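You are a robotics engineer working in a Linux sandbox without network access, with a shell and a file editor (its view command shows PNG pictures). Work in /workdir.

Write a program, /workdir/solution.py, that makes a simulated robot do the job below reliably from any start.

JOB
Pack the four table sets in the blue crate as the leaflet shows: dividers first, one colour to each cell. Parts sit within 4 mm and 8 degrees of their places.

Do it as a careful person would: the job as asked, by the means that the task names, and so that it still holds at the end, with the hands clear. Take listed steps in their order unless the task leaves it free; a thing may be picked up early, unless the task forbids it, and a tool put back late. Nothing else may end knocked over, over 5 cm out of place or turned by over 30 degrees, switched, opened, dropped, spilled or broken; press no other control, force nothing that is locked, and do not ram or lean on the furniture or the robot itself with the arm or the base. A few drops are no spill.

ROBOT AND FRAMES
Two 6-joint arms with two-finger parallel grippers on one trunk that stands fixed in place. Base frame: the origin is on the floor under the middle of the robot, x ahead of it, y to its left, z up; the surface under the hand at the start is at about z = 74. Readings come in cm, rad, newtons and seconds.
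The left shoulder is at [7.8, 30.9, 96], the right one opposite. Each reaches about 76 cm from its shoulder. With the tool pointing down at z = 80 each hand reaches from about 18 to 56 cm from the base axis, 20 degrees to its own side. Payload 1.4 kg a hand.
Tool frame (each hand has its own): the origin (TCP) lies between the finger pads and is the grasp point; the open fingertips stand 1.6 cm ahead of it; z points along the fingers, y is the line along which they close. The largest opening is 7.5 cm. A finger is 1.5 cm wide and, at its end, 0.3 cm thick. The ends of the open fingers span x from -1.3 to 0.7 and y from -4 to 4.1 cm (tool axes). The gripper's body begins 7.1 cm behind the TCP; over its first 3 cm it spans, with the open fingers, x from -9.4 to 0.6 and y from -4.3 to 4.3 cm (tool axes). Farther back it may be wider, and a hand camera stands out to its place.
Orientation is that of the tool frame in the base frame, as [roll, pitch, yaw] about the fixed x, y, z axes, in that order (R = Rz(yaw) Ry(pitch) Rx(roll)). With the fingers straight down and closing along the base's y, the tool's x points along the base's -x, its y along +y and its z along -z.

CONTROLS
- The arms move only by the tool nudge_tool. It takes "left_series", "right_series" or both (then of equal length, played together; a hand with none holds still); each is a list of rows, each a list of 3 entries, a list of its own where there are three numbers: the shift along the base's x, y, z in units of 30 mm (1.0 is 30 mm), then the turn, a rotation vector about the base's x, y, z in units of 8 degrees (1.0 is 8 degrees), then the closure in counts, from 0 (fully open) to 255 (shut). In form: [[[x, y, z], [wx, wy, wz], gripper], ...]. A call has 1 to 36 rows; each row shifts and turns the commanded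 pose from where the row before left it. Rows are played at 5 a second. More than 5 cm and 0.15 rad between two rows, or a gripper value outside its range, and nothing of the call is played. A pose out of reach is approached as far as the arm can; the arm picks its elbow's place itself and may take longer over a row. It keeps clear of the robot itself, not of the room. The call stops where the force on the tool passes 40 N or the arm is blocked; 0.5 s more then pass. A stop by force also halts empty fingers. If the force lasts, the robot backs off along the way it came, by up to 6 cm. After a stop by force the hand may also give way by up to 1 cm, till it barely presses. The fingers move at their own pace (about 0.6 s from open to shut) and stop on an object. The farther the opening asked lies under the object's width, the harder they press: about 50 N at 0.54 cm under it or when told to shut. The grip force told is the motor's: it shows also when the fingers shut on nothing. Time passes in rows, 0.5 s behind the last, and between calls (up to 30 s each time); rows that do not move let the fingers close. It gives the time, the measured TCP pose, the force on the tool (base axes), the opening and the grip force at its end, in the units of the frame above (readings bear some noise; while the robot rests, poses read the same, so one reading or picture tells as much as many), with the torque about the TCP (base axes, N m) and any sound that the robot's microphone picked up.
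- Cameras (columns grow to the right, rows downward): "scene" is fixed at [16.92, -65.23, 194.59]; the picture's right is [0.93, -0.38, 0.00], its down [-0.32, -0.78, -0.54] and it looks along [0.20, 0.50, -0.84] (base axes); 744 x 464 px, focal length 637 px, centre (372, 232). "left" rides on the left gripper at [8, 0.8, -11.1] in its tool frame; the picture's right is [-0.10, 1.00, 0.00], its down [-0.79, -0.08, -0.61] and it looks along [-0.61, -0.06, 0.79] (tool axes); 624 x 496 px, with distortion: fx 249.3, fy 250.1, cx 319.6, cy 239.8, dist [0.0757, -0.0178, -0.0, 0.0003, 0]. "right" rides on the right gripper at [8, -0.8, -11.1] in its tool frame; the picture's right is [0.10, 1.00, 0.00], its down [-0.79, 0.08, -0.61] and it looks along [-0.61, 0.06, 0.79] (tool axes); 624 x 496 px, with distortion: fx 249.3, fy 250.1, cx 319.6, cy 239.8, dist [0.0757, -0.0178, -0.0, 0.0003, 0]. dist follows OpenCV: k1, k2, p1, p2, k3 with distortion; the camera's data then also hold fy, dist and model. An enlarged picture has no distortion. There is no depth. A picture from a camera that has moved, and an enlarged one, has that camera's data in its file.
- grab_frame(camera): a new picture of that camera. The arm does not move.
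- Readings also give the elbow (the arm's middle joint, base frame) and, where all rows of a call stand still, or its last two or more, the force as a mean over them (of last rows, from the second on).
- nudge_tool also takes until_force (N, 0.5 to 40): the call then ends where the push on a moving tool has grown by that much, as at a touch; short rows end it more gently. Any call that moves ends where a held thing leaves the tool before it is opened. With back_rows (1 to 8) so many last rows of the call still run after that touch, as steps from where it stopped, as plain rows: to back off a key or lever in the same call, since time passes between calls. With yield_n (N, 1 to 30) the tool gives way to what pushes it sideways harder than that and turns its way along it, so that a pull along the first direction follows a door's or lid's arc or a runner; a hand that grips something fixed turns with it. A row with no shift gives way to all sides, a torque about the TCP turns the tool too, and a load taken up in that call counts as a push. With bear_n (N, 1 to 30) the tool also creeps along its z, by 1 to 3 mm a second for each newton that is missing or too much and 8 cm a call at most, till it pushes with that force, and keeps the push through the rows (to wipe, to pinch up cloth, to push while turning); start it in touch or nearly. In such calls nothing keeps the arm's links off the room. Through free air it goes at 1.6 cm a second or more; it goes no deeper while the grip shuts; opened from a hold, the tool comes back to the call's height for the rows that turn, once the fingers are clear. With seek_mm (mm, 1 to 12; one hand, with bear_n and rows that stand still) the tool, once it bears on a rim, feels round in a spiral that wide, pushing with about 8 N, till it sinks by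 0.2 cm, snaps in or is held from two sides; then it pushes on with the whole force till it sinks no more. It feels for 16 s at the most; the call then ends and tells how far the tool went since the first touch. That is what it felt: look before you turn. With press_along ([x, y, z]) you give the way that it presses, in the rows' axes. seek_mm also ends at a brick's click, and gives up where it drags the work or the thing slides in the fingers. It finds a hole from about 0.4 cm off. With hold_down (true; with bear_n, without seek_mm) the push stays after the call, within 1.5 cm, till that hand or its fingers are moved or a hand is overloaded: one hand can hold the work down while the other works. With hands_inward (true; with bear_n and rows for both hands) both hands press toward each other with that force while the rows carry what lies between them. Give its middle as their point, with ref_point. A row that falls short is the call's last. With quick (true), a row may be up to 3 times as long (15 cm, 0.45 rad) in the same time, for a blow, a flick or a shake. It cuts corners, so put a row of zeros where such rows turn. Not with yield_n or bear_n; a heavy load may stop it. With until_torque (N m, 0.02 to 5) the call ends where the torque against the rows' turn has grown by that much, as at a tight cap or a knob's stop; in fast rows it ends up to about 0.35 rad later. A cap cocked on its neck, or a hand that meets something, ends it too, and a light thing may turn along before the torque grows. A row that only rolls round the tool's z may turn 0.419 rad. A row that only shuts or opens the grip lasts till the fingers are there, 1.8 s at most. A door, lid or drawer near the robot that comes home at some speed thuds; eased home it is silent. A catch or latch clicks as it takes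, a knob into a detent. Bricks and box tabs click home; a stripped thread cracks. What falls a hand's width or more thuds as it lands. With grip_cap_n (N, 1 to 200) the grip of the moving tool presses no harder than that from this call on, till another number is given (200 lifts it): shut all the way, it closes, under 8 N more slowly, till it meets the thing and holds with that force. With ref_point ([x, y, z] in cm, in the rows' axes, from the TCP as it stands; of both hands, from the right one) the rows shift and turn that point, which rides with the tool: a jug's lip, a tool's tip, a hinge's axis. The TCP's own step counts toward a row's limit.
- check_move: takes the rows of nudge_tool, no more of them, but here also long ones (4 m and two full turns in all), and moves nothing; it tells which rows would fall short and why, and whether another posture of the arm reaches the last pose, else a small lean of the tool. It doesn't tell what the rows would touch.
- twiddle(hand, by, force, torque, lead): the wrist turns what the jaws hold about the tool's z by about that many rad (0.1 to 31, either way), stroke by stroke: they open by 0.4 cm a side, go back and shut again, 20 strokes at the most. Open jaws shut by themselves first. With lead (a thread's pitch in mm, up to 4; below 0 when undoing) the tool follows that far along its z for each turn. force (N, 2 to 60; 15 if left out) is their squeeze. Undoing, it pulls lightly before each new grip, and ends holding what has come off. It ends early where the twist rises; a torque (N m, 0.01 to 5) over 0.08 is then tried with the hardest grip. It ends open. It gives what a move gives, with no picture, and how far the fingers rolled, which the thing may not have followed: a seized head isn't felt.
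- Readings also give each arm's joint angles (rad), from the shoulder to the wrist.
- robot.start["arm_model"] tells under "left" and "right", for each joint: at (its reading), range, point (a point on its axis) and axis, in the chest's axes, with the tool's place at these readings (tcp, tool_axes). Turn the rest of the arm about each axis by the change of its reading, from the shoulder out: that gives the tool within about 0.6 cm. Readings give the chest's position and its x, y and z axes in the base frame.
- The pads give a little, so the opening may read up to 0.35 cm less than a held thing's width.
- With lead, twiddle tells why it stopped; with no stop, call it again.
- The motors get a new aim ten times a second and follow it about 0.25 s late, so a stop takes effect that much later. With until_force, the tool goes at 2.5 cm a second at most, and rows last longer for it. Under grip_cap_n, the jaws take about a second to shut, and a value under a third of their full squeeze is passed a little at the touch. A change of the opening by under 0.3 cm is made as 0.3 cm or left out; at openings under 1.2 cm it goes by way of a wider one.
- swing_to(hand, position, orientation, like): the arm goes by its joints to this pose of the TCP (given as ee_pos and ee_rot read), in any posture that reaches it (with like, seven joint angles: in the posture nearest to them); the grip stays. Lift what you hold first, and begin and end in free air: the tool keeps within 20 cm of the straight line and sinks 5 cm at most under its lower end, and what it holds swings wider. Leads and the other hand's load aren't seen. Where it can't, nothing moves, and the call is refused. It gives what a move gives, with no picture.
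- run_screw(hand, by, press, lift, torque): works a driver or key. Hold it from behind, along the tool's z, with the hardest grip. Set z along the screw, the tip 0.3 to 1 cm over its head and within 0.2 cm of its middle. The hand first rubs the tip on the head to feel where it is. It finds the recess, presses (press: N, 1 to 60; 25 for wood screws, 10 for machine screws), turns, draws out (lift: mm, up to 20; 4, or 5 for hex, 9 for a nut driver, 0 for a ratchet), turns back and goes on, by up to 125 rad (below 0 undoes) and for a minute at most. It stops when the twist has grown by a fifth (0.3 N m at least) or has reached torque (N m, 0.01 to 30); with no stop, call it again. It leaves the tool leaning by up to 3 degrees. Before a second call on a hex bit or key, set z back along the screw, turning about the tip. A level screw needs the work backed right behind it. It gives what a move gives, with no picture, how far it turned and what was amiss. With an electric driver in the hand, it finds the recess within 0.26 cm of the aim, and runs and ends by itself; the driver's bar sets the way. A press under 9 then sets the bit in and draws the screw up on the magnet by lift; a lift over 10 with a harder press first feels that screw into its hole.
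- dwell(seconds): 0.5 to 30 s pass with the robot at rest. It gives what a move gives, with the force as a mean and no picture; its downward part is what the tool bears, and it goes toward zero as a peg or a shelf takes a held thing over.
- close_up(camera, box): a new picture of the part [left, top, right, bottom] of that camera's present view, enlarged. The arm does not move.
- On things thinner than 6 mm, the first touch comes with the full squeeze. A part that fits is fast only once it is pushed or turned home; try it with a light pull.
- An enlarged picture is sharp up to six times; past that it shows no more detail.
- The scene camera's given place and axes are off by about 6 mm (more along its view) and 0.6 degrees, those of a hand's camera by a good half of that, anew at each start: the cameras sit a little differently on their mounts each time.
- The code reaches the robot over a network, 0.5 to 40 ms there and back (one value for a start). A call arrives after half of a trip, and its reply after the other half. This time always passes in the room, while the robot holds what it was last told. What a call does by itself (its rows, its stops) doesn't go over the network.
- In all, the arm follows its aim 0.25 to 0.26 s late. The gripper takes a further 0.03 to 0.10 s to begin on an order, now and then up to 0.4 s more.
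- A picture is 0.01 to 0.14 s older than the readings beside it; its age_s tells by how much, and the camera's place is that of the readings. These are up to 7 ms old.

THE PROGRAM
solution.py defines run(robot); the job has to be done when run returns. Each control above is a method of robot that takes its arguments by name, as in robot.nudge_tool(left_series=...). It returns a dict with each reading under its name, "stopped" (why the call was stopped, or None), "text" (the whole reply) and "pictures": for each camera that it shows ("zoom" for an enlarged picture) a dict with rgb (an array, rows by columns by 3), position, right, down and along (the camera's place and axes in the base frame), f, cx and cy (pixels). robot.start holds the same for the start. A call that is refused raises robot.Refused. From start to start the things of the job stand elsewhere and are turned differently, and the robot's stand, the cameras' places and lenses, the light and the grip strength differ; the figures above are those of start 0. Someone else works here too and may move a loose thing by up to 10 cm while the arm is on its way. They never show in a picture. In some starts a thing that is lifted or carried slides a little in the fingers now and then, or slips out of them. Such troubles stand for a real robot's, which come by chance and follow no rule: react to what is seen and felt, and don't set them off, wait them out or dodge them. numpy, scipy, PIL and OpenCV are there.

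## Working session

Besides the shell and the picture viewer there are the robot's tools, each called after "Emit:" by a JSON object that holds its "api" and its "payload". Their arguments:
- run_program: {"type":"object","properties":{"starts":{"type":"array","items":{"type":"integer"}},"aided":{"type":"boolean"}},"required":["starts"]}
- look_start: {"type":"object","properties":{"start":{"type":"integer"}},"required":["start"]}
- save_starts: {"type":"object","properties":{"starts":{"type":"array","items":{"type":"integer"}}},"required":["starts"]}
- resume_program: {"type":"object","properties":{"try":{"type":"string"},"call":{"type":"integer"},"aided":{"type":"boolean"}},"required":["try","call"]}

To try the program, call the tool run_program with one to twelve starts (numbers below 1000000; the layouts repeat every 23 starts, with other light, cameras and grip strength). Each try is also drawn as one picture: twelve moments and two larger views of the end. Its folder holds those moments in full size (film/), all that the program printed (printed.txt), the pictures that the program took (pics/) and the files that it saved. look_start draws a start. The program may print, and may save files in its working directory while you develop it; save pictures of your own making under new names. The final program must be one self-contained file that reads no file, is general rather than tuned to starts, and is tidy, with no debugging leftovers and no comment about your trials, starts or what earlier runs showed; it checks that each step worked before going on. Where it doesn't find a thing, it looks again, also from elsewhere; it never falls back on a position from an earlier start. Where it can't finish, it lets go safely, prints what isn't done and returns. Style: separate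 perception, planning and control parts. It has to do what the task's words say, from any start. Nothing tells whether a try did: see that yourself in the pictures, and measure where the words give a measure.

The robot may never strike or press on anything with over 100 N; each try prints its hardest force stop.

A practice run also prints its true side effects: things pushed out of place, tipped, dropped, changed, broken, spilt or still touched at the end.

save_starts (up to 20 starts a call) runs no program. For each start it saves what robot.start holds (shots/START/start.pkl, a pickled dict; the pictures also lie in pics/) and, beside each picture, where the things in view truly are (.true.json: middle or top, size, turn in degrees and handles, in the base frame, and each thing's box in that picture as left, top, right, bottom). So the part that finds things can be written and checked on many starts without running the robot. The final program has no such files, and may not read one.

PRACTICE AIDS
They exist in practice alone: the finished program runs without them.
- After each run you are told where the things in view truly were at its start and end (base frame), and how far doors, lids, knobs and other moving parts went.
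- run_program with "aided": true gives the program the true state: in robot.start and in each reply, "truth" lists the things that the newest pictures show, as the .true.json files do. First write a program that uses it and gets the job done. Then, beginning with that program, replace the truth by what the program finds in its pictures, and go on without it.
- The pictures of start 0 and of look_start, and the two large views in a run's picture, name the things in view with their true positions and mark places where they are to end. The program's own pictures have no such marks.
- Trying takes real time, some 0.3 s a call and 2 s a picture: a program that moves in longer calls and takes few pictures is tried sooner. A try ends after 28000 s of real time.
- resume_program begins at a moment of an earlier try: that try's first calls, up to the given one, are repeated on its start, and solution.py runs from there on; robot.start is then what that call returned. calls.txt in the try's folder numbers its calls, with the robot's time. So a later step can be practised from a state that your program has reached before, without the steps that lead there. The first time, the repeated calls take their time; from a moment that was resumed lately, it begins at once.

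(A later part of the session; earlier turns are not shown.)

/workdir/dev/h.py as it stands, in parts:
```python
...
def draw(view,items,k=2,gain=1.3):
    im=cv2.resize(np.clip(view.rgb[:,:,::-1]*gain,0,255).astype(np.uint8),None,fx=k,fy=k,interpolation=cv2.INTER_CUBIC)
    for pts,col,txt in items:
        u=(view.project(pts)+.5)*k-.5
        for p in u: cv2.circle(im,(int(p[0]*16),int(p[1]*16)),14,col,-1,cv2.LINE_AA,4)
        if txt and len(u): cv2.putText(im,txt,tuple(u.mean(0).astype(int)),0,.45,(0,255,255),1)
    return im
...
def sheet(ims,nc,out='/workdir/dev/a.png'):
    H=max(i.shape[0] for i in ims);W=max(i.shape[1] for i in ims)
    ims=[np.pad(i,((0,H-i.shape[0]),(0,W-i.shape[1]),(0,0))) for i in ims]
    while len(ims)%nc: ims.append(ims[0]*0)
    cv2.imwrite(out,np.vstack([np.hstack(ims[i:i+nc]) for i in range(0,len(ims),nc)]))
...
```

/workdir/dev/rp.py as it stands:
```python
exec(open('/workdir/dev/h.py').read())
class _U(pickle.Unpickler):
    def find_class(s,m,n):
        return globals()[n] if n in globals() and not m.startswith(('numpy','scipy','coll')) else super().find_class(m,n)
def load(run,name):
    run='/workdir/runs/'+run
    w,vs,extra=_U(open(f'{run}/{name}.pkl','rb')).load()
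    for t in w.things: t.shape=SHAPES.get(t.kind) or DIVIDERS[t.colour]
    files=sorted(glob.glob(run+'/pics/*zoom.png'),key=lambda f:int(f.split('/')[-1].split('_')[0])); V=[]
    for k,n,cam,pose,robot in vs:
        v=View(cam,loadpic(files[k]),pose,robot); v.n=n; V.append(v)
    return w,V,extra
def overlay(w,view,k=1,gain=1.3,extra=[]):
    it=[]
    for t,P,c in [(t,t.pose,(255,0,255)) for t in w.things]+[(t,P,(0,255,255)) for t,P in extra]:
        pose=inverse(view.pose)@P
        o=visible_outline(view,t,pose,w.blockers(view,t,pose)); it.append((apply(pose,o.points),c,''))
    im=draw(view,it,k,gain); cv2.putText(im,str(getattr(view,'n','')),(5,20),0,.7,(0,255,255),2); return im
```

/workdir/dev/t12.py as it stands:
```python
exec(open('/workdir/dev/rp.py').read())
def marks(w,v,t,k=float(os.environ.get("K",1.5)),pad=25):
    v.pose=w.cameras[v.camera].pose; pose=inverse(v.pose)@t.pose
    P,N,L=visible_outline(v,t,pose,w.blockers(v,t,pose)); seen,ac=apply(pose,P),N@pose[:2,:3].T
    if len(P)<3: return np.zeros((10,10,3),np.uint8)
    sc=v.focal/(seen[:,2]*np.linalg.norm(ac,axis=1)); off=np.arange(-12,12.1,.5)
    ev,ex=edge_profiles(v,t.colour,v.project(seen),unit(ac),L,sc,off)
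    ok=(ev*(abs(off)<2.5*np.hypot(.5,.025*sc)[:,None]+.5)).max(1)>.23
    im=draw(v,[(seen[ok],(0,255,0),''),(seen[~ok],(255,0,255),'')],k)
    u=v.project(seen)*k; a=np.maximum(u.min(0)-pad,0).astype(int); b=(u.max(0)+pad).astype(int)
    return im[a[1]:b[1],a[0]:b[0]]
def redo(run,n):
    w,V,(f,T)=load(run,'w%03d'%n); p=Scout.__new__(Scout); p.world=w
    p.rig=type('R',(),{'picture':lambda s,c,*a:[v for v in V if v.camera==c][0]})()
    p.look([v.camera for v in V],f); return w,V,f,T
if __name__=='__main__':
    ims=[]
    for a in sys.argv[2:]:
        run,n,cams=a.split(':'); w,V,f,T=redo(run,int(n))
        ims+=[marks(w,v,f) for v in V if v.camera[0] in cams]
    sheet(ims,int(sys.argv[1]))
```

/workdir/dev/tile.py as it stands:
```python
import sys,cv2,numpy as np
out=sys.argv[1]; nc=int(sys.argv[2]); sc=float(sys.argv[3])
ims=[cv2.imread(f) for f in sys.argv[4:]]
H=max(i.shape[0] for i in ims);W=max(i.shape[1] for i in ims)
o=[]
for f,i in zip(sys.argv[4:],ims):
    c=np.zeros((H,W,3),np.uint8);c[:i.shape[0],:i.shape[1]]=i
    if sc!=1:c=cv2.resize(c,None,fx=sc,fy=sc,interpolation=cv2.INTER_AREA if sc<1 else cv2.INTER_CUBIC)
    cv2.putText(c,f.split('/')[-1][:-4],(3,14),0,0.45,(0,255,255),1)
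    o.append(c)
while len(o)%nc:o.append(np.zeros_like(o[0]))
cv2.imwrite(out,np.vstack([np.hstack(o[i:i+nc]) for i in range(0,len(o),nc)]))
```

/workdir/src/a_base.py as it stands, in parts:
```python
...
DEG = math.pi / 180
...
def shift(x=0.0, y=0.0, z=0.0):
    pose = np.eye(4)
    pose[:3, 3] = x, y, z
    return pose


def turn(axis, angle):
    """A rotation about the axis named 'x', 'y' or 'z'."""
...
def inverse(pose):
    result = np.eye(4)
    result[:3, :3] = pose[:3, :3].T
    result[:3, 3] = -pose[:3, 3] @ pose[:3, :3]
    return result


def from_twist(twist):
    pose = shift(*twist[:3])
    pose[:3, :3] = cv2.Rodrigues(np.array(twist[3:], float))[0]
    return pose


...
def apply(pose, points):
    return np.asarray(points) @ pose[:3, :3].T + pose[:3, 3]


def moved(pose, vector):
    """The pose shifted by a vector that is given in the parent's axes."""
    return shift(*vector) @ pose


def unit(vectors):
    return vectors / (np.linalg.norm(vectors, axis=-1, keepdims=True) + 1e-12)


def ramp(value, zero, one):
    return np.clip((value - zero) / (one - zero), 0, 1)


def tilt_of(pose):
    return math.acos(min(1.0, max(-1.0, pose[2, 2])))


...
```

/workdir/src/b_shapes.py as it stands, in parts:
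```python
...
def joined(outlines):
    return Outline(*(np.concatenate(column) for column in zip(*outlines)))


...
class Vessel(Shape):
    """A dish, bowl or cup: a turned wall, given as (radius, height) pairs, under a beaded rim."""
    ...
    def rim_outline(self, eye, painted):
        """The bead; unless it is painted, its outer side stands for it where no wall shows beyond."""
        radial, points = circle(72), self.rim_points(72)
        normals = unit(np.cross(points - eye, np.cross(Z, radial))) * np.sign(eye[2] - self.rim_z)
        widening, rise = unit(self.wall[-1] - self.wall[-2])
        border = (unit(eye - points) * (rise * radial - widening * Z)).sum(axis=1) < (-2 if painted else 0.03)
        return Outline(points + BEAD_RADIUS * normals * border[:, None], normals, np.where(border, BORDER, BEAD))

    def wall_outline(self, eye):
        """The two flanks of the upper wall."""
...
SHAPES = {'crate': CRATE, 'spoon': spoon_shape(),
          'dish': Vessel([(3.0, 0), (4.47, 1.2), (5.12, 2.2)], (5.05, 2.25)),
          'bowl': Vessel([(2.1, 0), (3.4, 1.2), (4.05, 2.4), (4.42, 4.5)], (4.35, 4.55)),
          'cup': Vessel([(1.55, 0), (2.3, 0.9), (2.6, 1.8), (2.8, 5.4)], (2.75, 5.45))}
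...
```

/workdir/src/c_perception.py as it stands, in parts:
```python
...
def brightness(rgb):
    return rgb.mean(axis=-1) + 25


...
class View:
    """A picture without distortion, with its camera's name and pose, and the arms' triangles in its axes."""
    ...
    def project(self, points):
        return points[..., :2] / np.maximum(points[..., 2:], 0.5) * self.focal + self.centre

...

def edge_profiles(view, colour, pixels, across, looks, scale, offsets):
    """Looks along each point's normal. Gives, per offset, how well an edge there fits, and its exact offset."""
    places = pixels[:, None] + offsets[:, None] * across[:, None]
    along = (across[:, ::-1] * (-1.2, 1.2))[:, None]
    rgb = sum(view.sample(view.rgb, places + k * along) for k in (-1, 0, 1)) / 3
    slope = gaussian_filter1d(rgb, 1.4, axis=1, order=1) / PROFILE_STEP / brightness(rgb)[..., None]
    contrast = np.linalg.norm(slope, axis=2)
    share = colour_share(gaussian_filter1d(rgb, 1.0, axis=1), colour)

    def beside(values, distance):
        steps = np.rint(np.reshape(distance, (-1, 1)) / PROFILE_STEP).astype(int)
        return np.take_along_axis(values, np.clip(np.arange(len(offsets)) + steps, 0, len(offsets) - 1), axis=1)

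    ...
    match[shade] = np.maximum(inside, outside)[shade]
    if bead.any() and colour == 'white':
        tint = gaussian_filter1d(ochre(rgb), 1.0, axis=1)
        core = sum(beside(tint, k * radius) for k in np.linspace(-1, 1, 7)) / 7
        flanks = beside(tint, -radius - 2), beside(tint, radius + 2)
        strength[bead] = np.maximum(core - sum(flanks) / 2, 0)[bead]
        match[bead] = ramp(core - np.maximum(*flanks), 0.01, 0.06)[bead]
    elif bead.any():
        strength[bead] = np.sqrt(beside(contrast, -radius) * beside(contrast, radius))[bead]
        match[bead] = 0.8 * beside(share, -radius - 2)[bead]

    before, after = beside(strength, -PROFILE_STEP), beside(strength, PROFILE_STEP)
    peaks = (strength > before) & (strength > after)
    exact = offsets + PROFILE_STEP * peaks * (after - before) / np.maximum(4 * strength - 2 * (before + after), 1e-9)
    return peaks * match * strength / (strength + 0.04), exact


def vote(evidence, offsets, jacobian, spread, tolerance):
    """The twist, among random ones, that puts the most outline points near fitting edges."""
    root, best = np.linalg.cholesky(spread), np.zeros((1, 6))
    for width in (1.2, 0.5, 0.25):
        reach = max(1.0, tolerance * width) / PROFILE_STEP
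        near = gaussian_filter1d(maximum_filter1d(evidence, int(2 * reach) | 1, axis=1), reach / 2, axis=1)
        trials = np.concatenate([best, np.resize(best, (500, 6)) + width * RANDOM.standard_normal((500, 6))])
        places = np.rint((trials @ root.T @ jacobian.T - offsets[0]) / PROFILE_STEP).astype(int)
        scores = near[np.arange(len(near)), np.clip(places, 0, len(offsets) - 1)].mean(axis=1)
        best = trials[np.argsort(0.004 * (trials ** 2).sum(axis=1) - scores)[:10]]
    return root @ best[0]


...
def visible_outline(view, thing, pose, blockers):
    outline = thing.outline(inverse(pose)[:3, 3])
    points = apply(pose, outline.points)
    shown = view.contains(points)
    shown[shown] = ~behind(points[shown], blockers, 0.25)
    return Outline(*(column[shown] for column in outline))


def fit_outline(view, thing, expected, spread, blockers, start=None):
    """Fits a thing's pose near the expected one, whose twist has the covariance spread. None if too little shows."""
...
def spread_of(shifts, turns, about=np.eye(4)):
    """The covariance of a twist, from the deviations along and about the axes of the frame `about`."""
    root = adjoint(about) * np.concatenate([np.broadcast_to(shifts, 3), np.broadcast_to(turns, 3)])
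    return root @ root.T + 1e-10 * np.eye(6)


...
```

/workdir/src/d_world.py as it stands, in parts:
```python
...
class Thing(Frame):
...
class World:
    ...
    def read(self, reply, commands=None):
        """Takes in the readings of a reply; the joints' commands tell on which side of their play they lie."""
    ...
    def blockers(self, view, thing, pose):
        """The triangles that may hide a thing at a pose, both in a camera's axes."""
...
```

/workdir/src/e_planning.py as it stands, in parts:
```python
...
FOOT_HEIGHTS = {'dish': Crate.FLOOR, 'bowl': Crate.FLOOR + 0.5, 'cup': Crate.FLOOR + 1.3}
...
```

View /workdir/dev/a.png

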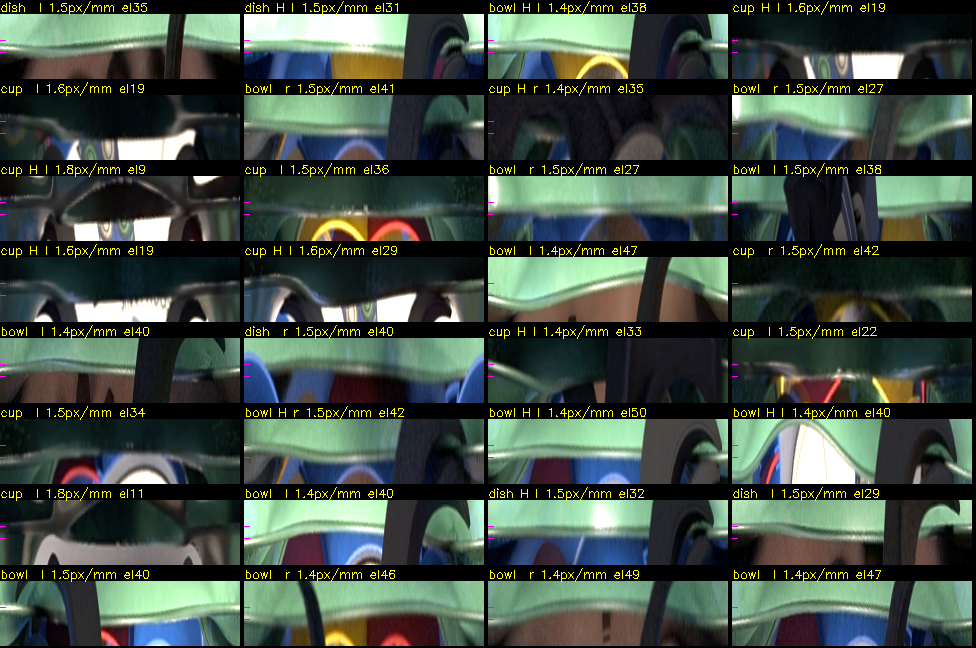

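```bash
cd /workdir; for r in 019_start2 019_start4; do grep -B1 TOUCHED runs/$r/log.txt | grep look | sed -E 's/ +/ /g; s/\| d.*true-est/te/; s/\| d.*//' | cut -d' ' -f2,5-; done; python3 dev/tile.py dev/a.png 2 0.5 runs/019_start2/ov380.jpg runs/019_start2/ov485.jpg runs/019_start4/ov541.jpg runs/019_start4/ov598.jpg
```

```text
162 True l:55/57,55/55 r:98/98,53/54 te [ 0.7 -0.4 -0.4] tilt 15/15 
186 True l:50/51,48/63 r:113/124,44/52 te [ 0.5 -0.8 -0.2] tilt 14/14 
210 True l:107/111,54/60 r:109/119,36/48 te [ 0.7 -0.6 1.4] tilt 15/16 
235 True l:106/108,35/54 r:85/87,30/30 te [0.8 0.3 1.4] tilt 15/15 
260 True l:115/127,62/77 r:42/50,53/65 
301 True l:67/68,63/68 r:106/116,58/79 
328 True l:62/62,62/62 r:32/50,54/57 te [ 0.6 -0.3 -0.6] tilt 1/1 
355 True l:69/91,28/47 r:42/51,54/58 te [ 0.1 0.4 -0.8] tilt 0/1 
381 True l:86/93,0/0 r:83/92,59/65 te [-3.9 -0.4 4.3] tilt 2/1 
406 True l:109/118,72/79 r:51/73,58/61 te [ 1. -0.8 0.5] tilt 2/1 
432 True l:28/33,38/63 r:60/67,0/0 te [-0.7 -0.8 2.1] tilt 10/2 
459 True l:59/59,20/21 r:30/44,38/72 te [ 0.1 -1. -1.8] tilt 1/1 
486 True l:70/83,54/66 r:89/99,23/30 
510 True l:101/113,36/40 r:92/97,60/65 
537 True l:64/73,39/72 r:90/106,45/50 te [ 0.8 0.5 -0.6] tilt 2/1 
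561 True l:33/43,61/65 r:121/128,19/24 te [ 0.9 -0.9 -1.1] tilt 0/0 
589 True l:37/41,60/70 r:120/127,18/20 te [-0.3 0.5 -0.8] tilt 1/1 
218 True l:107/108,36/56 r:86/86,33/34 te [0.2 1.2 0.1] tilt 14/14 
241 True l:48/50,51/51 r:90/90,44/45 te [ 0.2 -0.3 -0.5] tilt 15/15 
265 True l:48/50,51/61 r:111/121,47/50 te [0.7 0.6 1.9] tilt 14/15 
289 True l:113/113,54/62 r:114/116,40/53 te [1.1 0.9 1.5] tilt 16/16 
314 True l:80/93,50/56 r:96/106,62/64 te [-0.3 -0.2 -0.2] tilt 1/1 
339 True l:70/93,48/56 r:80/89,36/36 te [ 0.2 1. -1.4] tilt 0/0 
366 True l:49/53,53/57 r:88/97,62/63 te [ 0.4 -0.3 -0.7] tilt 1/1 
391 True l:52/56,64/66 r:100/124,65/79 te [-2.1 1.4 1.8] tilt 2/0 
416 True l:47/51,61/63 r:101/122,66/79 te [-3.2 1.1 1.9] tilt 2/1 
440 True l:46/51,60/62 r:98/122,63/79 te [-2.7 1. 1.7] tilt 2/1 
467 True l:92/96,57/61 r:121/142,44/54 te [-0.3 -1.1 0.8] tilt 1/1 
492 True l:97/100,65/68 r:134/136,63/78 
516 True l:98/100,60/63 r:129/133,76/79 
542 False l:39/41,0/64 r:0/0,0/0 te [ 1.1 -0.2 -1.1] tilt 2/1 
568 True l:67/77,48/64 r:107/109,26/29 te [-1. -0.9 -1.5] tilt 1/1 
599 True l:36/43,35/63 r:96/110,23/38 te [-5.1 3.6 15.2] tilt 2/5 
622 True l:41/48,44/66 r:92/104,20/22 te [-2.6 3.9 6.5] tilt 3/14 
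648 True l:103/109,64/70 r:105/114,16/29 
675 True l:33/37,53/64 r:94/95,33/35 te [-0.4 -0.3 -2.1] tilt 1/0 
703 True l:35/41,43/63 r:91/94,28/30 te [-0. 0.2 -1.8] tilt 0/1 
```

View /workdir/dev/a.png

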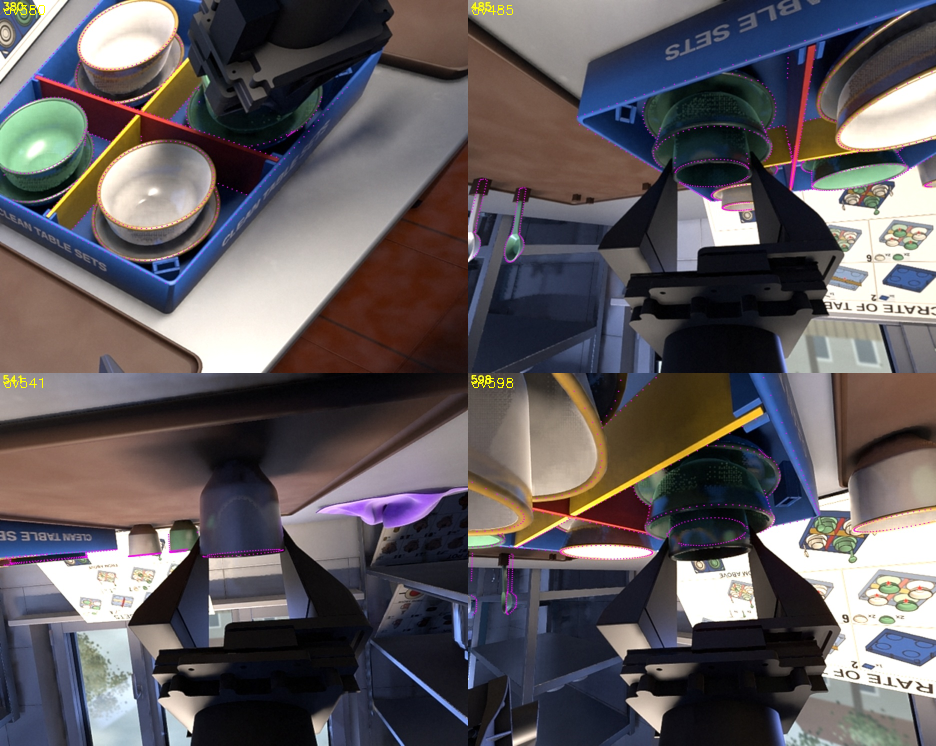

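```bash
cd /workdir; cat > dev/t18.py <<'EOF'
# builds a benchmark of vessel views with true poses
exec(open('/workdir/dev/t12.py').read().split("if __name__")[0])
import random; random.seed(0)
S=[]
for run in sys.argv[2:]:
    crate=None
    for f in sorted(glob.glob(f'runs/{run}/w*.pkl')):
        w0=_U(open(f,'rb')).load(); t=w0[2][0]
        for x in w0[2][1]:
            if x['name']=='blue crate': crate=shift(*x['centre'][:2],74)@turn('z',(x['yaw']+90)*DEG)
        if t is None or t.kind=='divider' or t not in w0[0].things or np.abs((t.pose-w0[0].crate.pose)[:2,3]).max()>13 or random.random()<.3: continue
        w,V,t,T=redo(run,int(f[-7:-4]))
        for o in w.things:
            if not o.round or not o.parent or (o is not t and random.random()<.85): continue
            est=apply(inverse(w.crate.pose),o.middle)
            c=[(apply(inverse(crate),x['centre']),x) for x in T if x['name'].startswith(o.colour) and x['name'].endswith(o.kind)]
            c=[e for e in c if np.linalg.norm(e[0]-est)<3]
            if not c: continue
            P=inverse(w.crate.pose)@o.pose
            if c[0][1]['tilt']<3: P[:3,:3]=np.eye(3)
            elif abs(tilt_of(P)/DEG-c[0][1]['tilt'])>2: continue
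            h={'dish':2.4,'bowl':4.7,'cup':5.6}[o.kind]
            P[:3,3]=c[0][0]-P[:3,2]*h/2
            if not o.holder and c[0][1]['tilt']<3: P[2,3]=FOOT_HEIGHTS[o.kind]
            for v in V:
                v.pose=w.cameras[v.camera].pose; pose=inverse(v.pose)@w.crate.pose@P; B=w.blockers(v,o,pose)
                if len(visible_outline(v,o,pose,B).points)<30: continue
                u=v.project(apply(pose,o.shape.corners)); a=np.maximum(u.min(0)-45,0).astype(int); b=(u.max(0)+45).astype(int)
                pic=dict(rgb=v.rgb[a[1]:b[1],a[0]:b[0]].astype(np.uint8),f=v.focal,cx=v.centre[0]-a[0],cy=v.centre[1]-a[1])
                S.append((run,v.n,v.camera,o.kind,o.colour,bool(o.holder),pic,v.pose,pose,B.astype(np.float32),c[0][1]))
pickle.dump(S,open(sys.argv[1],'wb')); print(len(S),S[0][-1])
EOF
(python3 dev/t18.py dev/vs1.pkl 019_start2 018_start13 & python3 dev/t18.py dev/vs2.pkl 019_start4 018_start2; wait)
cat > dev/t19.py <<'EOF'
exec(open('/workdir/dev/rp.py').read())
from collections import defaultdict
S=sum((pickle.load(open(f,'rb')) for f in glob.glob('dev/vs?.pkl')),[])
def bench(cols=('green',),show=True):
    R=defaultdict(list); rng=np.random.default_rng(0); bad=[]
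    for i,(run,n,cam,kind,col,held,pic,cp,pose,B,x) in enumerate(S):
        if col not in cols: continue
        v=View(cam,pic,cp,None); t=Thing(kind,col); sp=spread_of(.3,(.04,.04,.001),shift(z=t.shape.rim_z))
        s=fit_outline(v,t,pose@from_twist(rng.multivariate_normal(np.zeros(6),sp/2)),sp,B.astype(float))
        if not s: continue
        a,b=(apply(p,t.shape.rim_z*Z) for p in (pose,s.pose)); d=np.linalg.norm(a); los=a/d; side=unit(np.cross(los,pose[:3,2])); up=np.cross(side,los)
        e=[10*(b-a)@side,10*(b-a)@up,10*(b-a)@los,57.3*s.pose[:3,2]@side,57.3*s.pose[:3,2]@np.cross(pose[:3,2],side),s.quality]
        R[col,kind,'near' if d<27 else 'far' if d<80 else 'scene'].append(e); bad.append((np.hypot(e[0],e[1])+abs(e[2])*8/d,i,s.pose))
    for k,e in sorted(R.items()):
        e=np.array(e)
        if len(e)>4: print('%-5s %-4s %-5s %3d'%(*k,len(e)),'med',np.median(e,0).round(2),'p85',np.percentile(abs(e-np.median(e,0)),85,axis=0)[:5].round(1),'q10 %.2f'%np.percentile(e[:,5],10))
    return sorted(bad,key=lambda b:-b[0])
def showbad(bad,n=12):
    ims=[]
    for e,i,P in bad[:n]:
        run,n,cam,kind,col,held,pic,cp,pose,B,x=S[i]; v=View(cam,pic,cp,None); t=Thing(kind,col)
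        im=draw(v,[(apply(P,visible_outline(v,t,P,B.astype(float)).points[::2]),(255,0,255),'')],300/v.size.max(),1.8); cv2.putText(im,'%s %d %.1f'%(run[2:],n,e),(0,12),0,.4,(0,255,255),1); ims.append(im)
    sheet(ims,4)
if __name__=='__main__': showbad(bench(sys.argv[1:]))
EOF
time python3 dev/t19.py green white
```

```text
196 {'name': 'white side dish', 'centre': [42.6, 28.8, 82.3], 'size': [10.4, 10.4, 2.4], 'yaw': -74.0, 'tilt': 15, 'foot_top_z': [79.3, 85.4]}
218 {'name': 'white side dish', 'centre': [57.5, 0.8, 82.3], 'size': [10.4, 10.4, 2.4], 'yaw': -61.0, 'tilt': 18, 'foot_top_z': [79.3, 85.4]}
green bowl far    25 med [ 0.11  0.03 -0.6   0.32  0.82  0.84] p85 [0.8 0.8 3.1 2.  1.7] q10 0.79
green bowl near   32 med [ 0.13 -0.19  1.52  0.05  0.55  0.92] p85 [1.4 0.9 3.1 2.5 1.7] q10 0.85
green cup  far    13 med [-0.04  0.99  0.1  -0.66  1.11  0.92] p85 [1.4 1.  4.2 2.7 2.7] q10 0.80
green cup  near   15 med [-0.45  1.19  1.32 -0.35  0.81  0.78] p85 [1.2 3.  2.9 2.1 1. ] q10 0.38
green dish far    43 med [-0.42 -0.    0.43  0.01  0.46  0.9 ] p85 [0.9 1.9 3.9 2.8 3. ] q10 0.85
green dish near   38 med [-0.19 -0.44  1.16 -0.15  0.63  0.89] p85 [1.1 1.7 3.  2.  2.9] q10 0.78
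white bowl far    45 med [-0.17  0.66 -1.77  0.04 -0.03  0.98] p85 [0.8 0.7 2.3 0.6 0.7] q10 0.68
white bowl near   35 med [-0.16  0.78 -1.33 -0.25  0.13  0.89] p85 [1.1 0.7 2.6 1.3 1. ] q10 0.75
white cup  far    29 med [-0.19  1.45 -0.37 -0.14 -0.2   0.93] p85 [1.  0.9 2.2 1.  1.1] q10 0.90
white cup  near   29 med [-0.06  1.78 -1.35 -0.13 -0.32  0.75] p85 [1.3 1.  1.4 0.8 0.9] q10 0.55
white dish far    52 med [-0.07 -0.09 -0.37  0.18 -0.21  0.96] p85 [0.8 1.  2.5 0.8 1.1] q10 0.80
white dish near   52 med [-0.02  0.01 -0.03 -0.1  -0.13  0.95] p85 [0.8 1.  1.5 1.  1. ] q10 0.73
real	0m4.315s
user	0m4.205s
sys	0m0.108s
```

```bash
cd /workdir; cat > /tmp/b.py <<'EOF'
exec(open('/workdir/dev/t19.py').read().split("if __name__")[0])
print({s[3]:s[-1]['size'] for s in S})
SHAPES['bowl'].rim_z=4.66; SHAPES['cup'].rim_z=5.63; SHAPES['bowl'].rim_radius=4.365
bench(['white'])
src=open('src/c_perception.py').read(); a=src.index('def edge_profiles'); b=src.index('def vote')
old=src[a:b]; i=old.index("        strength[bead] = np.sqrt("); j=old.index("\n    before, after")
def variant(code,allbead):
    exec(old[:i]+code+old[j:],globals())
    Vessel.outline=lambda s,eye: joined([s.rim_outline(eye,allbead),s.wall_outline(eye)])
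    return bench()
print('base'); variant(old[i:j],False)
print('allbead'); variant(old[i:j],True)
print('inner'); bad=variant('''        inner, outer = beside(contrast, -radius), beside(contrast, radius)
        unrest = np.maximum(beside(contrast, -3 * radius-.5), beside(contrast, -2 * radius - 2))
        strength[bead] = (inner + 0.5 * np.sqrt(inner * outer))[bead] / 1.5
        match[bead] = (beside(share, -radius - 2) * ramp(unrest / (inner + 1e-6), 1.0, 0.4))[bead]
''',True); showbad(bad)
EOF
python3 /tmp/b.py
```

```text
{'dish': [10.4, 10.4, 2.4], 'bowl': [9.0, 9.0, 4.7], 'cup': [5.8, 5.8, 5.6]}
white bowl far    45 med [-0.18 -0.25 -1.44  0.06 -0.04  0.97] p85 [0.9 0.6 3.  0.6 0.8] q10 0.66
white bowl near   35 med [ 0.   -0.07 -0.34 -0.16  0.16  0.88] p85 [1.  0.8 2.2 1.6 1. ] q10 0.76
white cup  far    29 med [-0.1   0.29  0.06 -0.23 -0.25  0.94] p85 [0.8 0.8 2.1 1.1 1. ] q10 0.90
white cup  near   29 med [-0.09  0.24 -0.86 -0.16 -0.24  0.75] p85 [1.2 1.  1.3 1.3 1. ] q10 0.56
white dish far    52 med [-0.03 -0.11 -0.52  0.17 -0.26  0.96] p85 [0.8 1.1 2.4 0.7 1.1] q10 0.82
white dish near   52 med [-0.02  0.06 -0.05 -0.14 -0.08  0.95] p85 [1.  0.9 1.7 0.9 0.9] q10 0.74
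base
green bowl far    25 med [-0.03 -0.66 -0.21  0.4   1.01  0.86] p85 [0.7 1.1 2.5 1.8 1.2] q10 0.76
green bowl near   32 med [ 0.03 -0.93  2.28  0.15  1.35  0.93] p85 [1.6 0.8 4.  2.4 1.4] q10 0.84
green cup  far    13 med [-0.2  -0.34  1.45 -0.81  0.89  0.93] p85 [1.1 1.  2.9 2.7 1.3] q10 0.81
green cup  near   15 med [-0.39 -0.56  1.42 -0.76  0.85  0.8 ] p85 [3.4 1.8 3.8 2.3 1.4] q10 0.40
green dish far    43 med [-0.45 -0.09  0.47  0.08  0.56  0.9 ] p85 [0.9 1.8 2.7 1.7 2.5] q10 0.83
green dish near   38 med [-0.18 -0.12  0.56  0.    0.74  0.88] p85 [1.4 1.5 4.  1.9 2.5] q10 0.79
allbead
green bowl far    25 med [ 0.15 -0.18  0.33  0.06 -0.03  0.87] p85 [0.8 0.9 2.6 1.3 1.1] q10 0.82
green bowl near   32 med [ 0.    0.21  0.8   0.01 -0.28  0.96] p85 [0.9 0.6 2.7 1.7 1.1] q10 0.90
green cup  far    13 med [-0.09  0.47  0.59  0.47  0.17  1.  ] p85 [0.8 0.9 2.4 2.1 2.3] q10 0.87
green cup  near   15 med [-0.44 -0.23 -0.34 -0.47  0.48  0.91] p85 [1.3 2.4 2.9 2.7 1.9] q10 0.43
green dish far    43 med [-0.29 -0.18 -0.76 -0.15  0.03  1.  ] p85 [1.  0.8 2.2 1.  1.6] q10 0.95
green dish near   38 med [-0.17 -0.17  0.25  0.13 -0.3   0.96] p85 [0.8 0.7 2.  1.  1. ] q10 0.87
inner
green bowl far    25 med [ 0.22 -0.28 -0.02  0.41 -1.08  0.87] p85 [0.7 1.6 3.1 2.1 1.5] q10 0.77
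green bowl near   32 med [-0.   -0.17  1.45  0.25 -1.62  0.94] p85 [1.2 0.8 3.9 1.3 1.8] q10 0.85
green cup  far    13 med [-0.12  0.48  0.49  0.03 -0.83  0.98] p85 [1.2 0.9 2.2 2.2 1.9] q10 0.88
green cup  near   15 med [-0.49  0.99 -0.48  0.64 -2.07  0.95] p85 [1.3 1.9 2.3 1.4 1.1] q10 0.41
green dish far    43 med [-0.31 -0.33 -0.92 -0.04 -0.07  0.96] p85 [1.1 0.9 2.5 1.7 1.6] q10 0.82
green dish near   38 med [-0.24 -0.34 -0.41  0.17 -0.43  0.92] p85 [0.8 0.7 1.9 0.9 1.4] q10 0.86
```

View /workdir/dev/a.png

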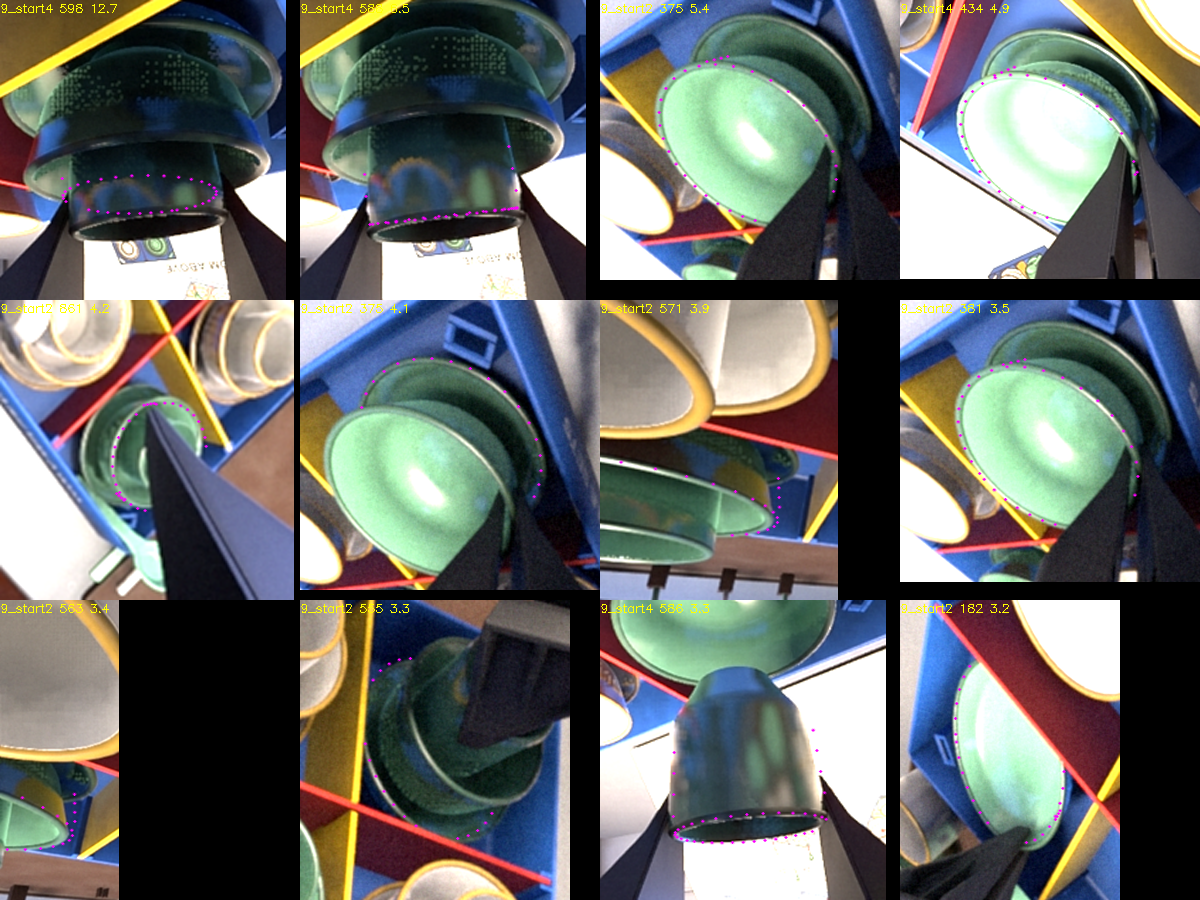

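```bash
cd /workdir; cat > /tmp/b.py <<'EOF'
exec(open('/workdir/dev/t19.py').read().split("if __name__")[0])
SHAPES['bowl'].rim_z=4.65; SHAPES['cup'].rim_z=5.65; SHAPES['bowl'].rim_radius=4.365
src=open('src/c_perception.py').read(); a=src.index('def edge_profiles'); b=src.index('def vote')
old=src[a:b]; i=old.index("        strength[bead] = np.sqrt("); j=old.index("\n    before, after")
def variant(code,wall=True):
    exec(old[:i]+code+old[j:],globals())
    Vessel.outline=lambda s,eye: joined([s.rim_outline(eye,True)]+[s.wall_outline(eye)]*wall)
    bad=bench(); print('   score',np.percentile([b[0] for b in bad],[50,80,95]).round(2)); return bad
print('allbead'); variant(old[i:j])
print('nowall'); variant(old[i:j],False)
C='''        glaze = np.maximum(share, ramp(brightness(rgb), 60, 45))
        strength[bead] = np.sqrt(beside(contrast, -radius) * beside(contrast, radius))[bead]
        core = sum(beside(glaze, k * radius) for k in np.linspace(-.7, .7, 5)) / 5
        match[bead] = (beside(glaze, -radius - 2) * (.4+.6*core))[bead]
'''
print('dark'); variant(C)
print('dark nowall'); bad=variant(C,False); showbad(bad)
EOF
python3 /tmp/b.py | grep -v "dish far\|bowl far"
```

```text
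allbead
green bowl near   32 med [ 0.04  0.25  0.92 -0.09 -0.45  0.97] p85 [0.8 0.6 2.6 1.8 1.1] q10 0.89
green cup  far    13 med [ 0.09  0.22 -0.17 -0.33  0.65  0.99] p85 [0.6 0.3 2.3 1.8 2. ] q10 0.88
green cup  near   15 med [ 0.08 -0.23  0.15 -0.12  0.19  0.88] p85 [1.3 1.7 4.1 1.3 2.4] q10 0.49
green dish near   38 med [-0.15 -0.23  0.17  0.18 -0.43  0.96] p85 [0.8 0.7 1.7 1.  1. ] q10 0.86
   score [1.   1.52 3.27]
nowall
green bowl near   32 med [0.04 0.22 0.41 0.03 0.11 1.  ] p85 [0.7 0.6 2.  1.7 0.8] q10 0.98
green cup  far    13 med [ 0.1   0.23 -0.03  0.17  0.26  1.  ] p85 [0.4 0.3 2.3 2.4 1.1] q10 0.95
green cup  near   15 med [ 0.02 -0.33  0.82 -0.23  0.11  0.92] p85 [1.4 1.9 2.1 1.4 2.8] q10 0.57
green dish near   38 med [-0.17 -0.17  0.16  0.21 -0.35  0.95] p85 [0.8 0.7 2.2 0.9 1. ] q10 0.86
   score [0.94 1.47 2.51]
dark
green bowl near   32 med [ 0.11  0.13  1.31 -0.18 -0.32  0.97] p85 [0.7 1.  3.  1.6 1.3] q10 0.94
green cup  far    13 med [-0.17  0.26  0.28  0.05  0.71  0.99] p85 [0.9 0.9 1.8 2.7 1.7] q10 0.96
green cup  near   15 med [-0.29 -0.43  0.34 -0.05  1.19  0.95] p85 [1.6 0.7 2.5 0.7 1.2] q10 0.83
green dish near   38 med [-0.13 -0.06  0.43  0.45 -0.09  0.97] p85 [1.1 1.1 2.9 1.1 2. ] q10 0.86
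   score [1.13 2.15 4.28]
dark nowall
green bowl near   32 med [0.06 0.07 0.75 0.03 0.17 1.  ] p85 [0.9 1.1 2.9 1.4 1.4] q10 0.98
green cup  far    13 med [-0.21  0.04  0.85  0.54  0.17  1.  ] p85 [1.5 0.5 2.4 1.8 1.3] q10 0.98
green cup  near   15 med [ 0.42 -0.37  1.65 -0.35  1.    0.99] p85 [3.6 0.8 6.8 1.  1.9] q10 0.93
green dish near   38 med [-0.14 -0.03  0.45  0.3  -0.21  0.97] p85 [1.2 1.3 3.5 0.8 1.5] q10 0.87
   score [1.08 2.44 4.59]
```

View /workdir/dev/a.png

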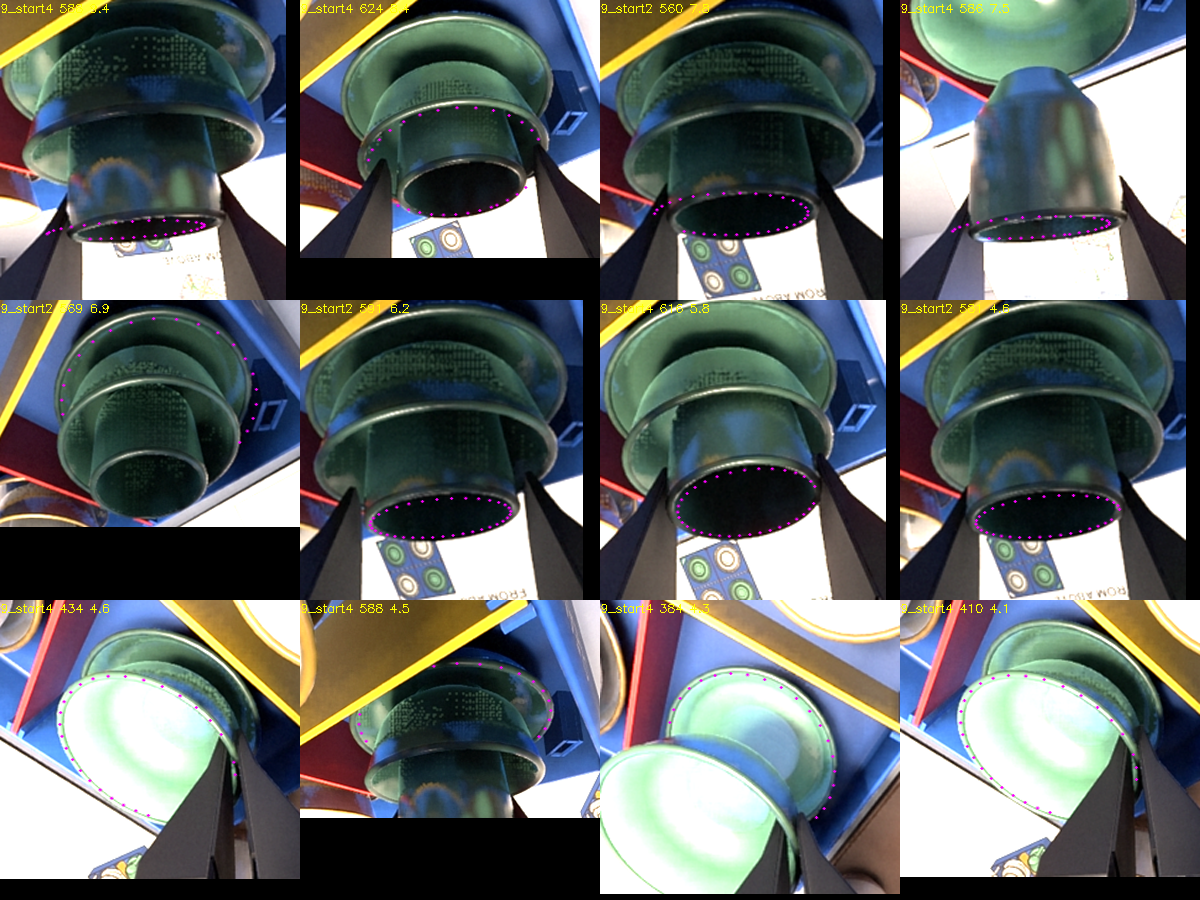

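```bash
cd /workdir; cat >> dev/t19.py <<'EOF'
def wrong(cols=('green',)):
    rng=np.random.default_rng(0); Q=[]; E=[]; G=[]
    for i,(run,n,cam,kind,col,held,pic,cp,pose,B,x) in enumerate(S):
        if col not in cols: continue
        v=View(cam,pic,cp,None); t=Thing(kind,col); B=B.astype(float); at=shift(z=t.shape.rim_z)
        g=fit_outline(v,t,pose,spread_of(.15,(.015,.015,.001),at),B)
        if g: G.append(g.quality)
        for k in range(2):
            d=unit(np.cross(pose[:3,3],rng.normal(size=3)))*.8; P=moved(pose,d)
            s=fit_outline(v,t,P,spread_of(.1,(.01,.01,.001),at),B)
            if s: Q.append(s.quality*(s.surprise<30))
            s=fit_outline(v,t,P,spread_of(.45,(.06,.06,.001),at),B)
            if s: a,b=(apply(p,t.shape.rim_z*Z) for p in (pose,s.pose)); E.append(10*np.linalg.norm(np.cross(unit(a),b-a)))
    print('   right q',np.percentile(G,[2,5,20,50]).round(2),'wrong q',np.percentile(Q,[50,80,95]).round(2),'recover',np.percentile(E,[50,80,95]).round(1),'fail %.3f'%np.mean(np.array(E)>3))
EOF
sed -i 's/^if __name__.*$//' dev/t19.py
cat > /tmp/b.py <<'EOF'
exec(open('/workdir/dev/t19.py').read())
SHAPES['bowl'].rim_z=4.65; SHAPES['cup'].rim_z=5.65; SHAPES['bowl'].rim_radius=4.365
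src=open('src/c_perception.py').read(); a=src.index('def edge_profiles'); b=src.index('def vote')
old=src[a:b]; i=old.index("        strength[bead] = np.sqrt("); j=old.index("\n    before, after")
import io
def variant(name,code):
    exec(old[:i]+code+old[j:],globals())
    with contextlib.redirect_stdout(io.StringIO()): bad=bench()
    print(name,'score',np.percentile([b[0] for b in bad],[50,80,95]).round(2),end=''); wrong(); return bad
wrong(['white'])
variant('base',old[i:j])
Vessel.outline=lambda s,eye: s.rim_outline(eye,True)
variant('nowall',old[i:j])
for k in (.5,1.):
  variant('calm%.1f'%k,'''        unrest = (beside(contrast, -2 * radius - 2) + beside(contrast, -3 * radius - 3)) / 2
        both = np.sqrt(beside(contrast, -radius) * beside(contrast, radius))
        strength[bead] = both[bead]
        match[bead] = (beside(share, -radius - 2) * np.maximum(1 - %f * unrest / (both+1e-6), 0))[bead]
'''%k)
for sg in (1.,2.):
 for k in (.7,1.):
  variant('smooth%.1f %.1f'%(sg,k),'''        contrast = np.linalg.norm(gaussian_filter1d(slope, %f, axis=0), axis=2)
        unrest = (beside(contrast, -2 * radius - 2) + beside(contrast, -3 * radius - 3)) / 2
        both = np.sqrt(beside(contrast, -radius) * beside(contrast, radius))
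        strength[bead] = both[bead]
        glaze = np.maximum(share, .6*ramp(brightness(rgb), 50, 40))
        match[bead] = (beside(glaze, -radius - 2) * np.maximum(1 - %f * unrest / (both+1e-6), 0))[bead]
'''%(sg,k))
EOF
python3 /tmp/b.py
```

```text
   right q [0.55 0.62 0.79 0.94] wrong q [0.   0.   0.22] recover [0.7 1.1 1.9] fail 0.016
base score [1.49 2.89 4.49]   right q [0.46 0.74 0.81 0.9 ] wrong q [0.37 0.78 0.89] recover [1.1 2.  3.6] fail 0.074
nowall score [0.99 1.45 2.62]   right q [0.62 0.85 0.94 1.  ] wrong q [0.92 0.99 1.  ] recover [0.7 1.1 2.2] fail 0.027
calm0.5 score [0.96 1.42 2.24]   right q [0.56 0.83 0.94 1.  ] wrong q [0.66 0.93 0.99] recover [0.7 1.  1.7] fail 0.012
calm1.0 score [0.92 1.51 2.37]   right q [0.52 0.8  0.91 0.97] wrong q [0.   0.8  0.94] recover [0.7 1.  2. ] fail 0.015
smooth1.0 0.7 score [0.96 1.5  2.41]   right q [0.82 0.87 0.95 1.  ] wrong q [0.   0.87 0.98] recover [0.7 1.  1.9] fail 0.021
smooth1.0 1.0 score [0.94 1.5  2.01]   right q [0.73 0.83 0.92 0.99] wrong q [0.   0.75 0.96] recover [0.7 1.1 2.3] fail 0.030
smooth2.0 0.7 score [1.   1.62 2.4 ]   right q [0.81 0.86 0.94 1.  ] wrong q [0.   0.86 0.98] recover [0.7 1.1 2.2] fail 0.033
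smooth2.0 1.0 score [1.04 1.61 2.51]   right q [0.63 0.84 0.92 1.  ] wrong q [0.   0.75 0.96] recover [0.7 1.3 3. ] fail 0.052
```

```bash
cd /workdir; python3 - <<'EOF'
s=open('/tmp/b.py').read(); s=s[:s.index("wrong(['white'])")]
open('/tmp/b0.py','w').write(s+"Vessel.outline=lambda s,eye: s.rim_outline(eye,True)\n")
EOF
cat > /tmp/b.py <<'EOF'
exec(open('/tmp/b0.py').read())
for sg,k,s0,dark in [(1,1,.03,.6),(1,1,.05,.6),(1,1,.07,.6),(1,.5,.05,.6),(.5,1,.05,.6),(1,1,.05,0),(1,1,.05,1),(1,0,.07,.6)]:
  variant('%s'%((sg,k,s0,dark),),'''        contrast = np.linalg.norm(gaussian_filter1d(slope, %f, axis=0), axis=2)
        unrest = (beside(contrast, -2 * radius - 2) + beside(contrast, -3 * radius - 3)) / 2
        both = np.sqrt(beside(contrast, -radius) * beside(contrast, radius))
        strength = np.maximum(both - %f * unrest - %f, 0)
        glaze = np.maximum(share, %f*ramp(brightness(rgb), 50, 40))
        match = beside(glaze, -radius - 2)
'''%(sg,k,s0,dark))
EOF
python3 /tmp/b.py
```

```text
(1, 1, 0.03, 0.6) score [0.99 1.54 2.22]   right q [0.77 0.82 0.92 0.98] wrong q [0.   0.57 0.91] recover [0.7 1.1 1.7] fail 0.012
(1, 1, 0.05, 0.6) score [0.94 1.48 2.12]   right q [0.66 0.77 0.9  0.98] wrong q [0.   0.3  0.84] recover [0.7 1.1 1.8] fail 0.012
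(1, 1, 0.07, 0.6) score [0.96 1.56 2.18]   right q [0.59 0.65 0.87 0.96] wrong q [0.   0.15 0.63] recover [0.7 1.2 2.1] fail 0.021
(1, 0.5, 0.05, 0.6) score [0.94 1.57 2.54]   right q [0.78 0.84 0.92 0.99] wrong q [0.   0.48 0.88] recover [0.7 1.1 1.7] fail 0.012
(0.5, 1, 0.05, 0.6) score [0.99 1.45 2.49]   right q [0.68 0.76 0.89 0.98] wrong q [0.   0.43 0.87] recover [0.7 1.1 1.8] fail 0.027
(1, 1, 0.05, 0) score [0.96 1.57 2.15]   right q [0.48 0.72 0.89 0.97] wrong q [0.   0.26 0.82] recover [0.7 1.1 1.9] fail 0.021
(1, 1, 0.05, 1) score [0.99 1.6  2.36]   right q [0.67 0.77 0.9  0.98] wrong q [0.   0.28 0.84] recover [0.7 1.2 2. ] fail 0.024
(1, 0, 0.07, 0.6) score [0.98 1.51 2.45]   right q [0.83 0.86 0.92 0.99] wrong q [0.   0.58 0.91] recover [0.7 1.1 1.7] fail 0.012
```

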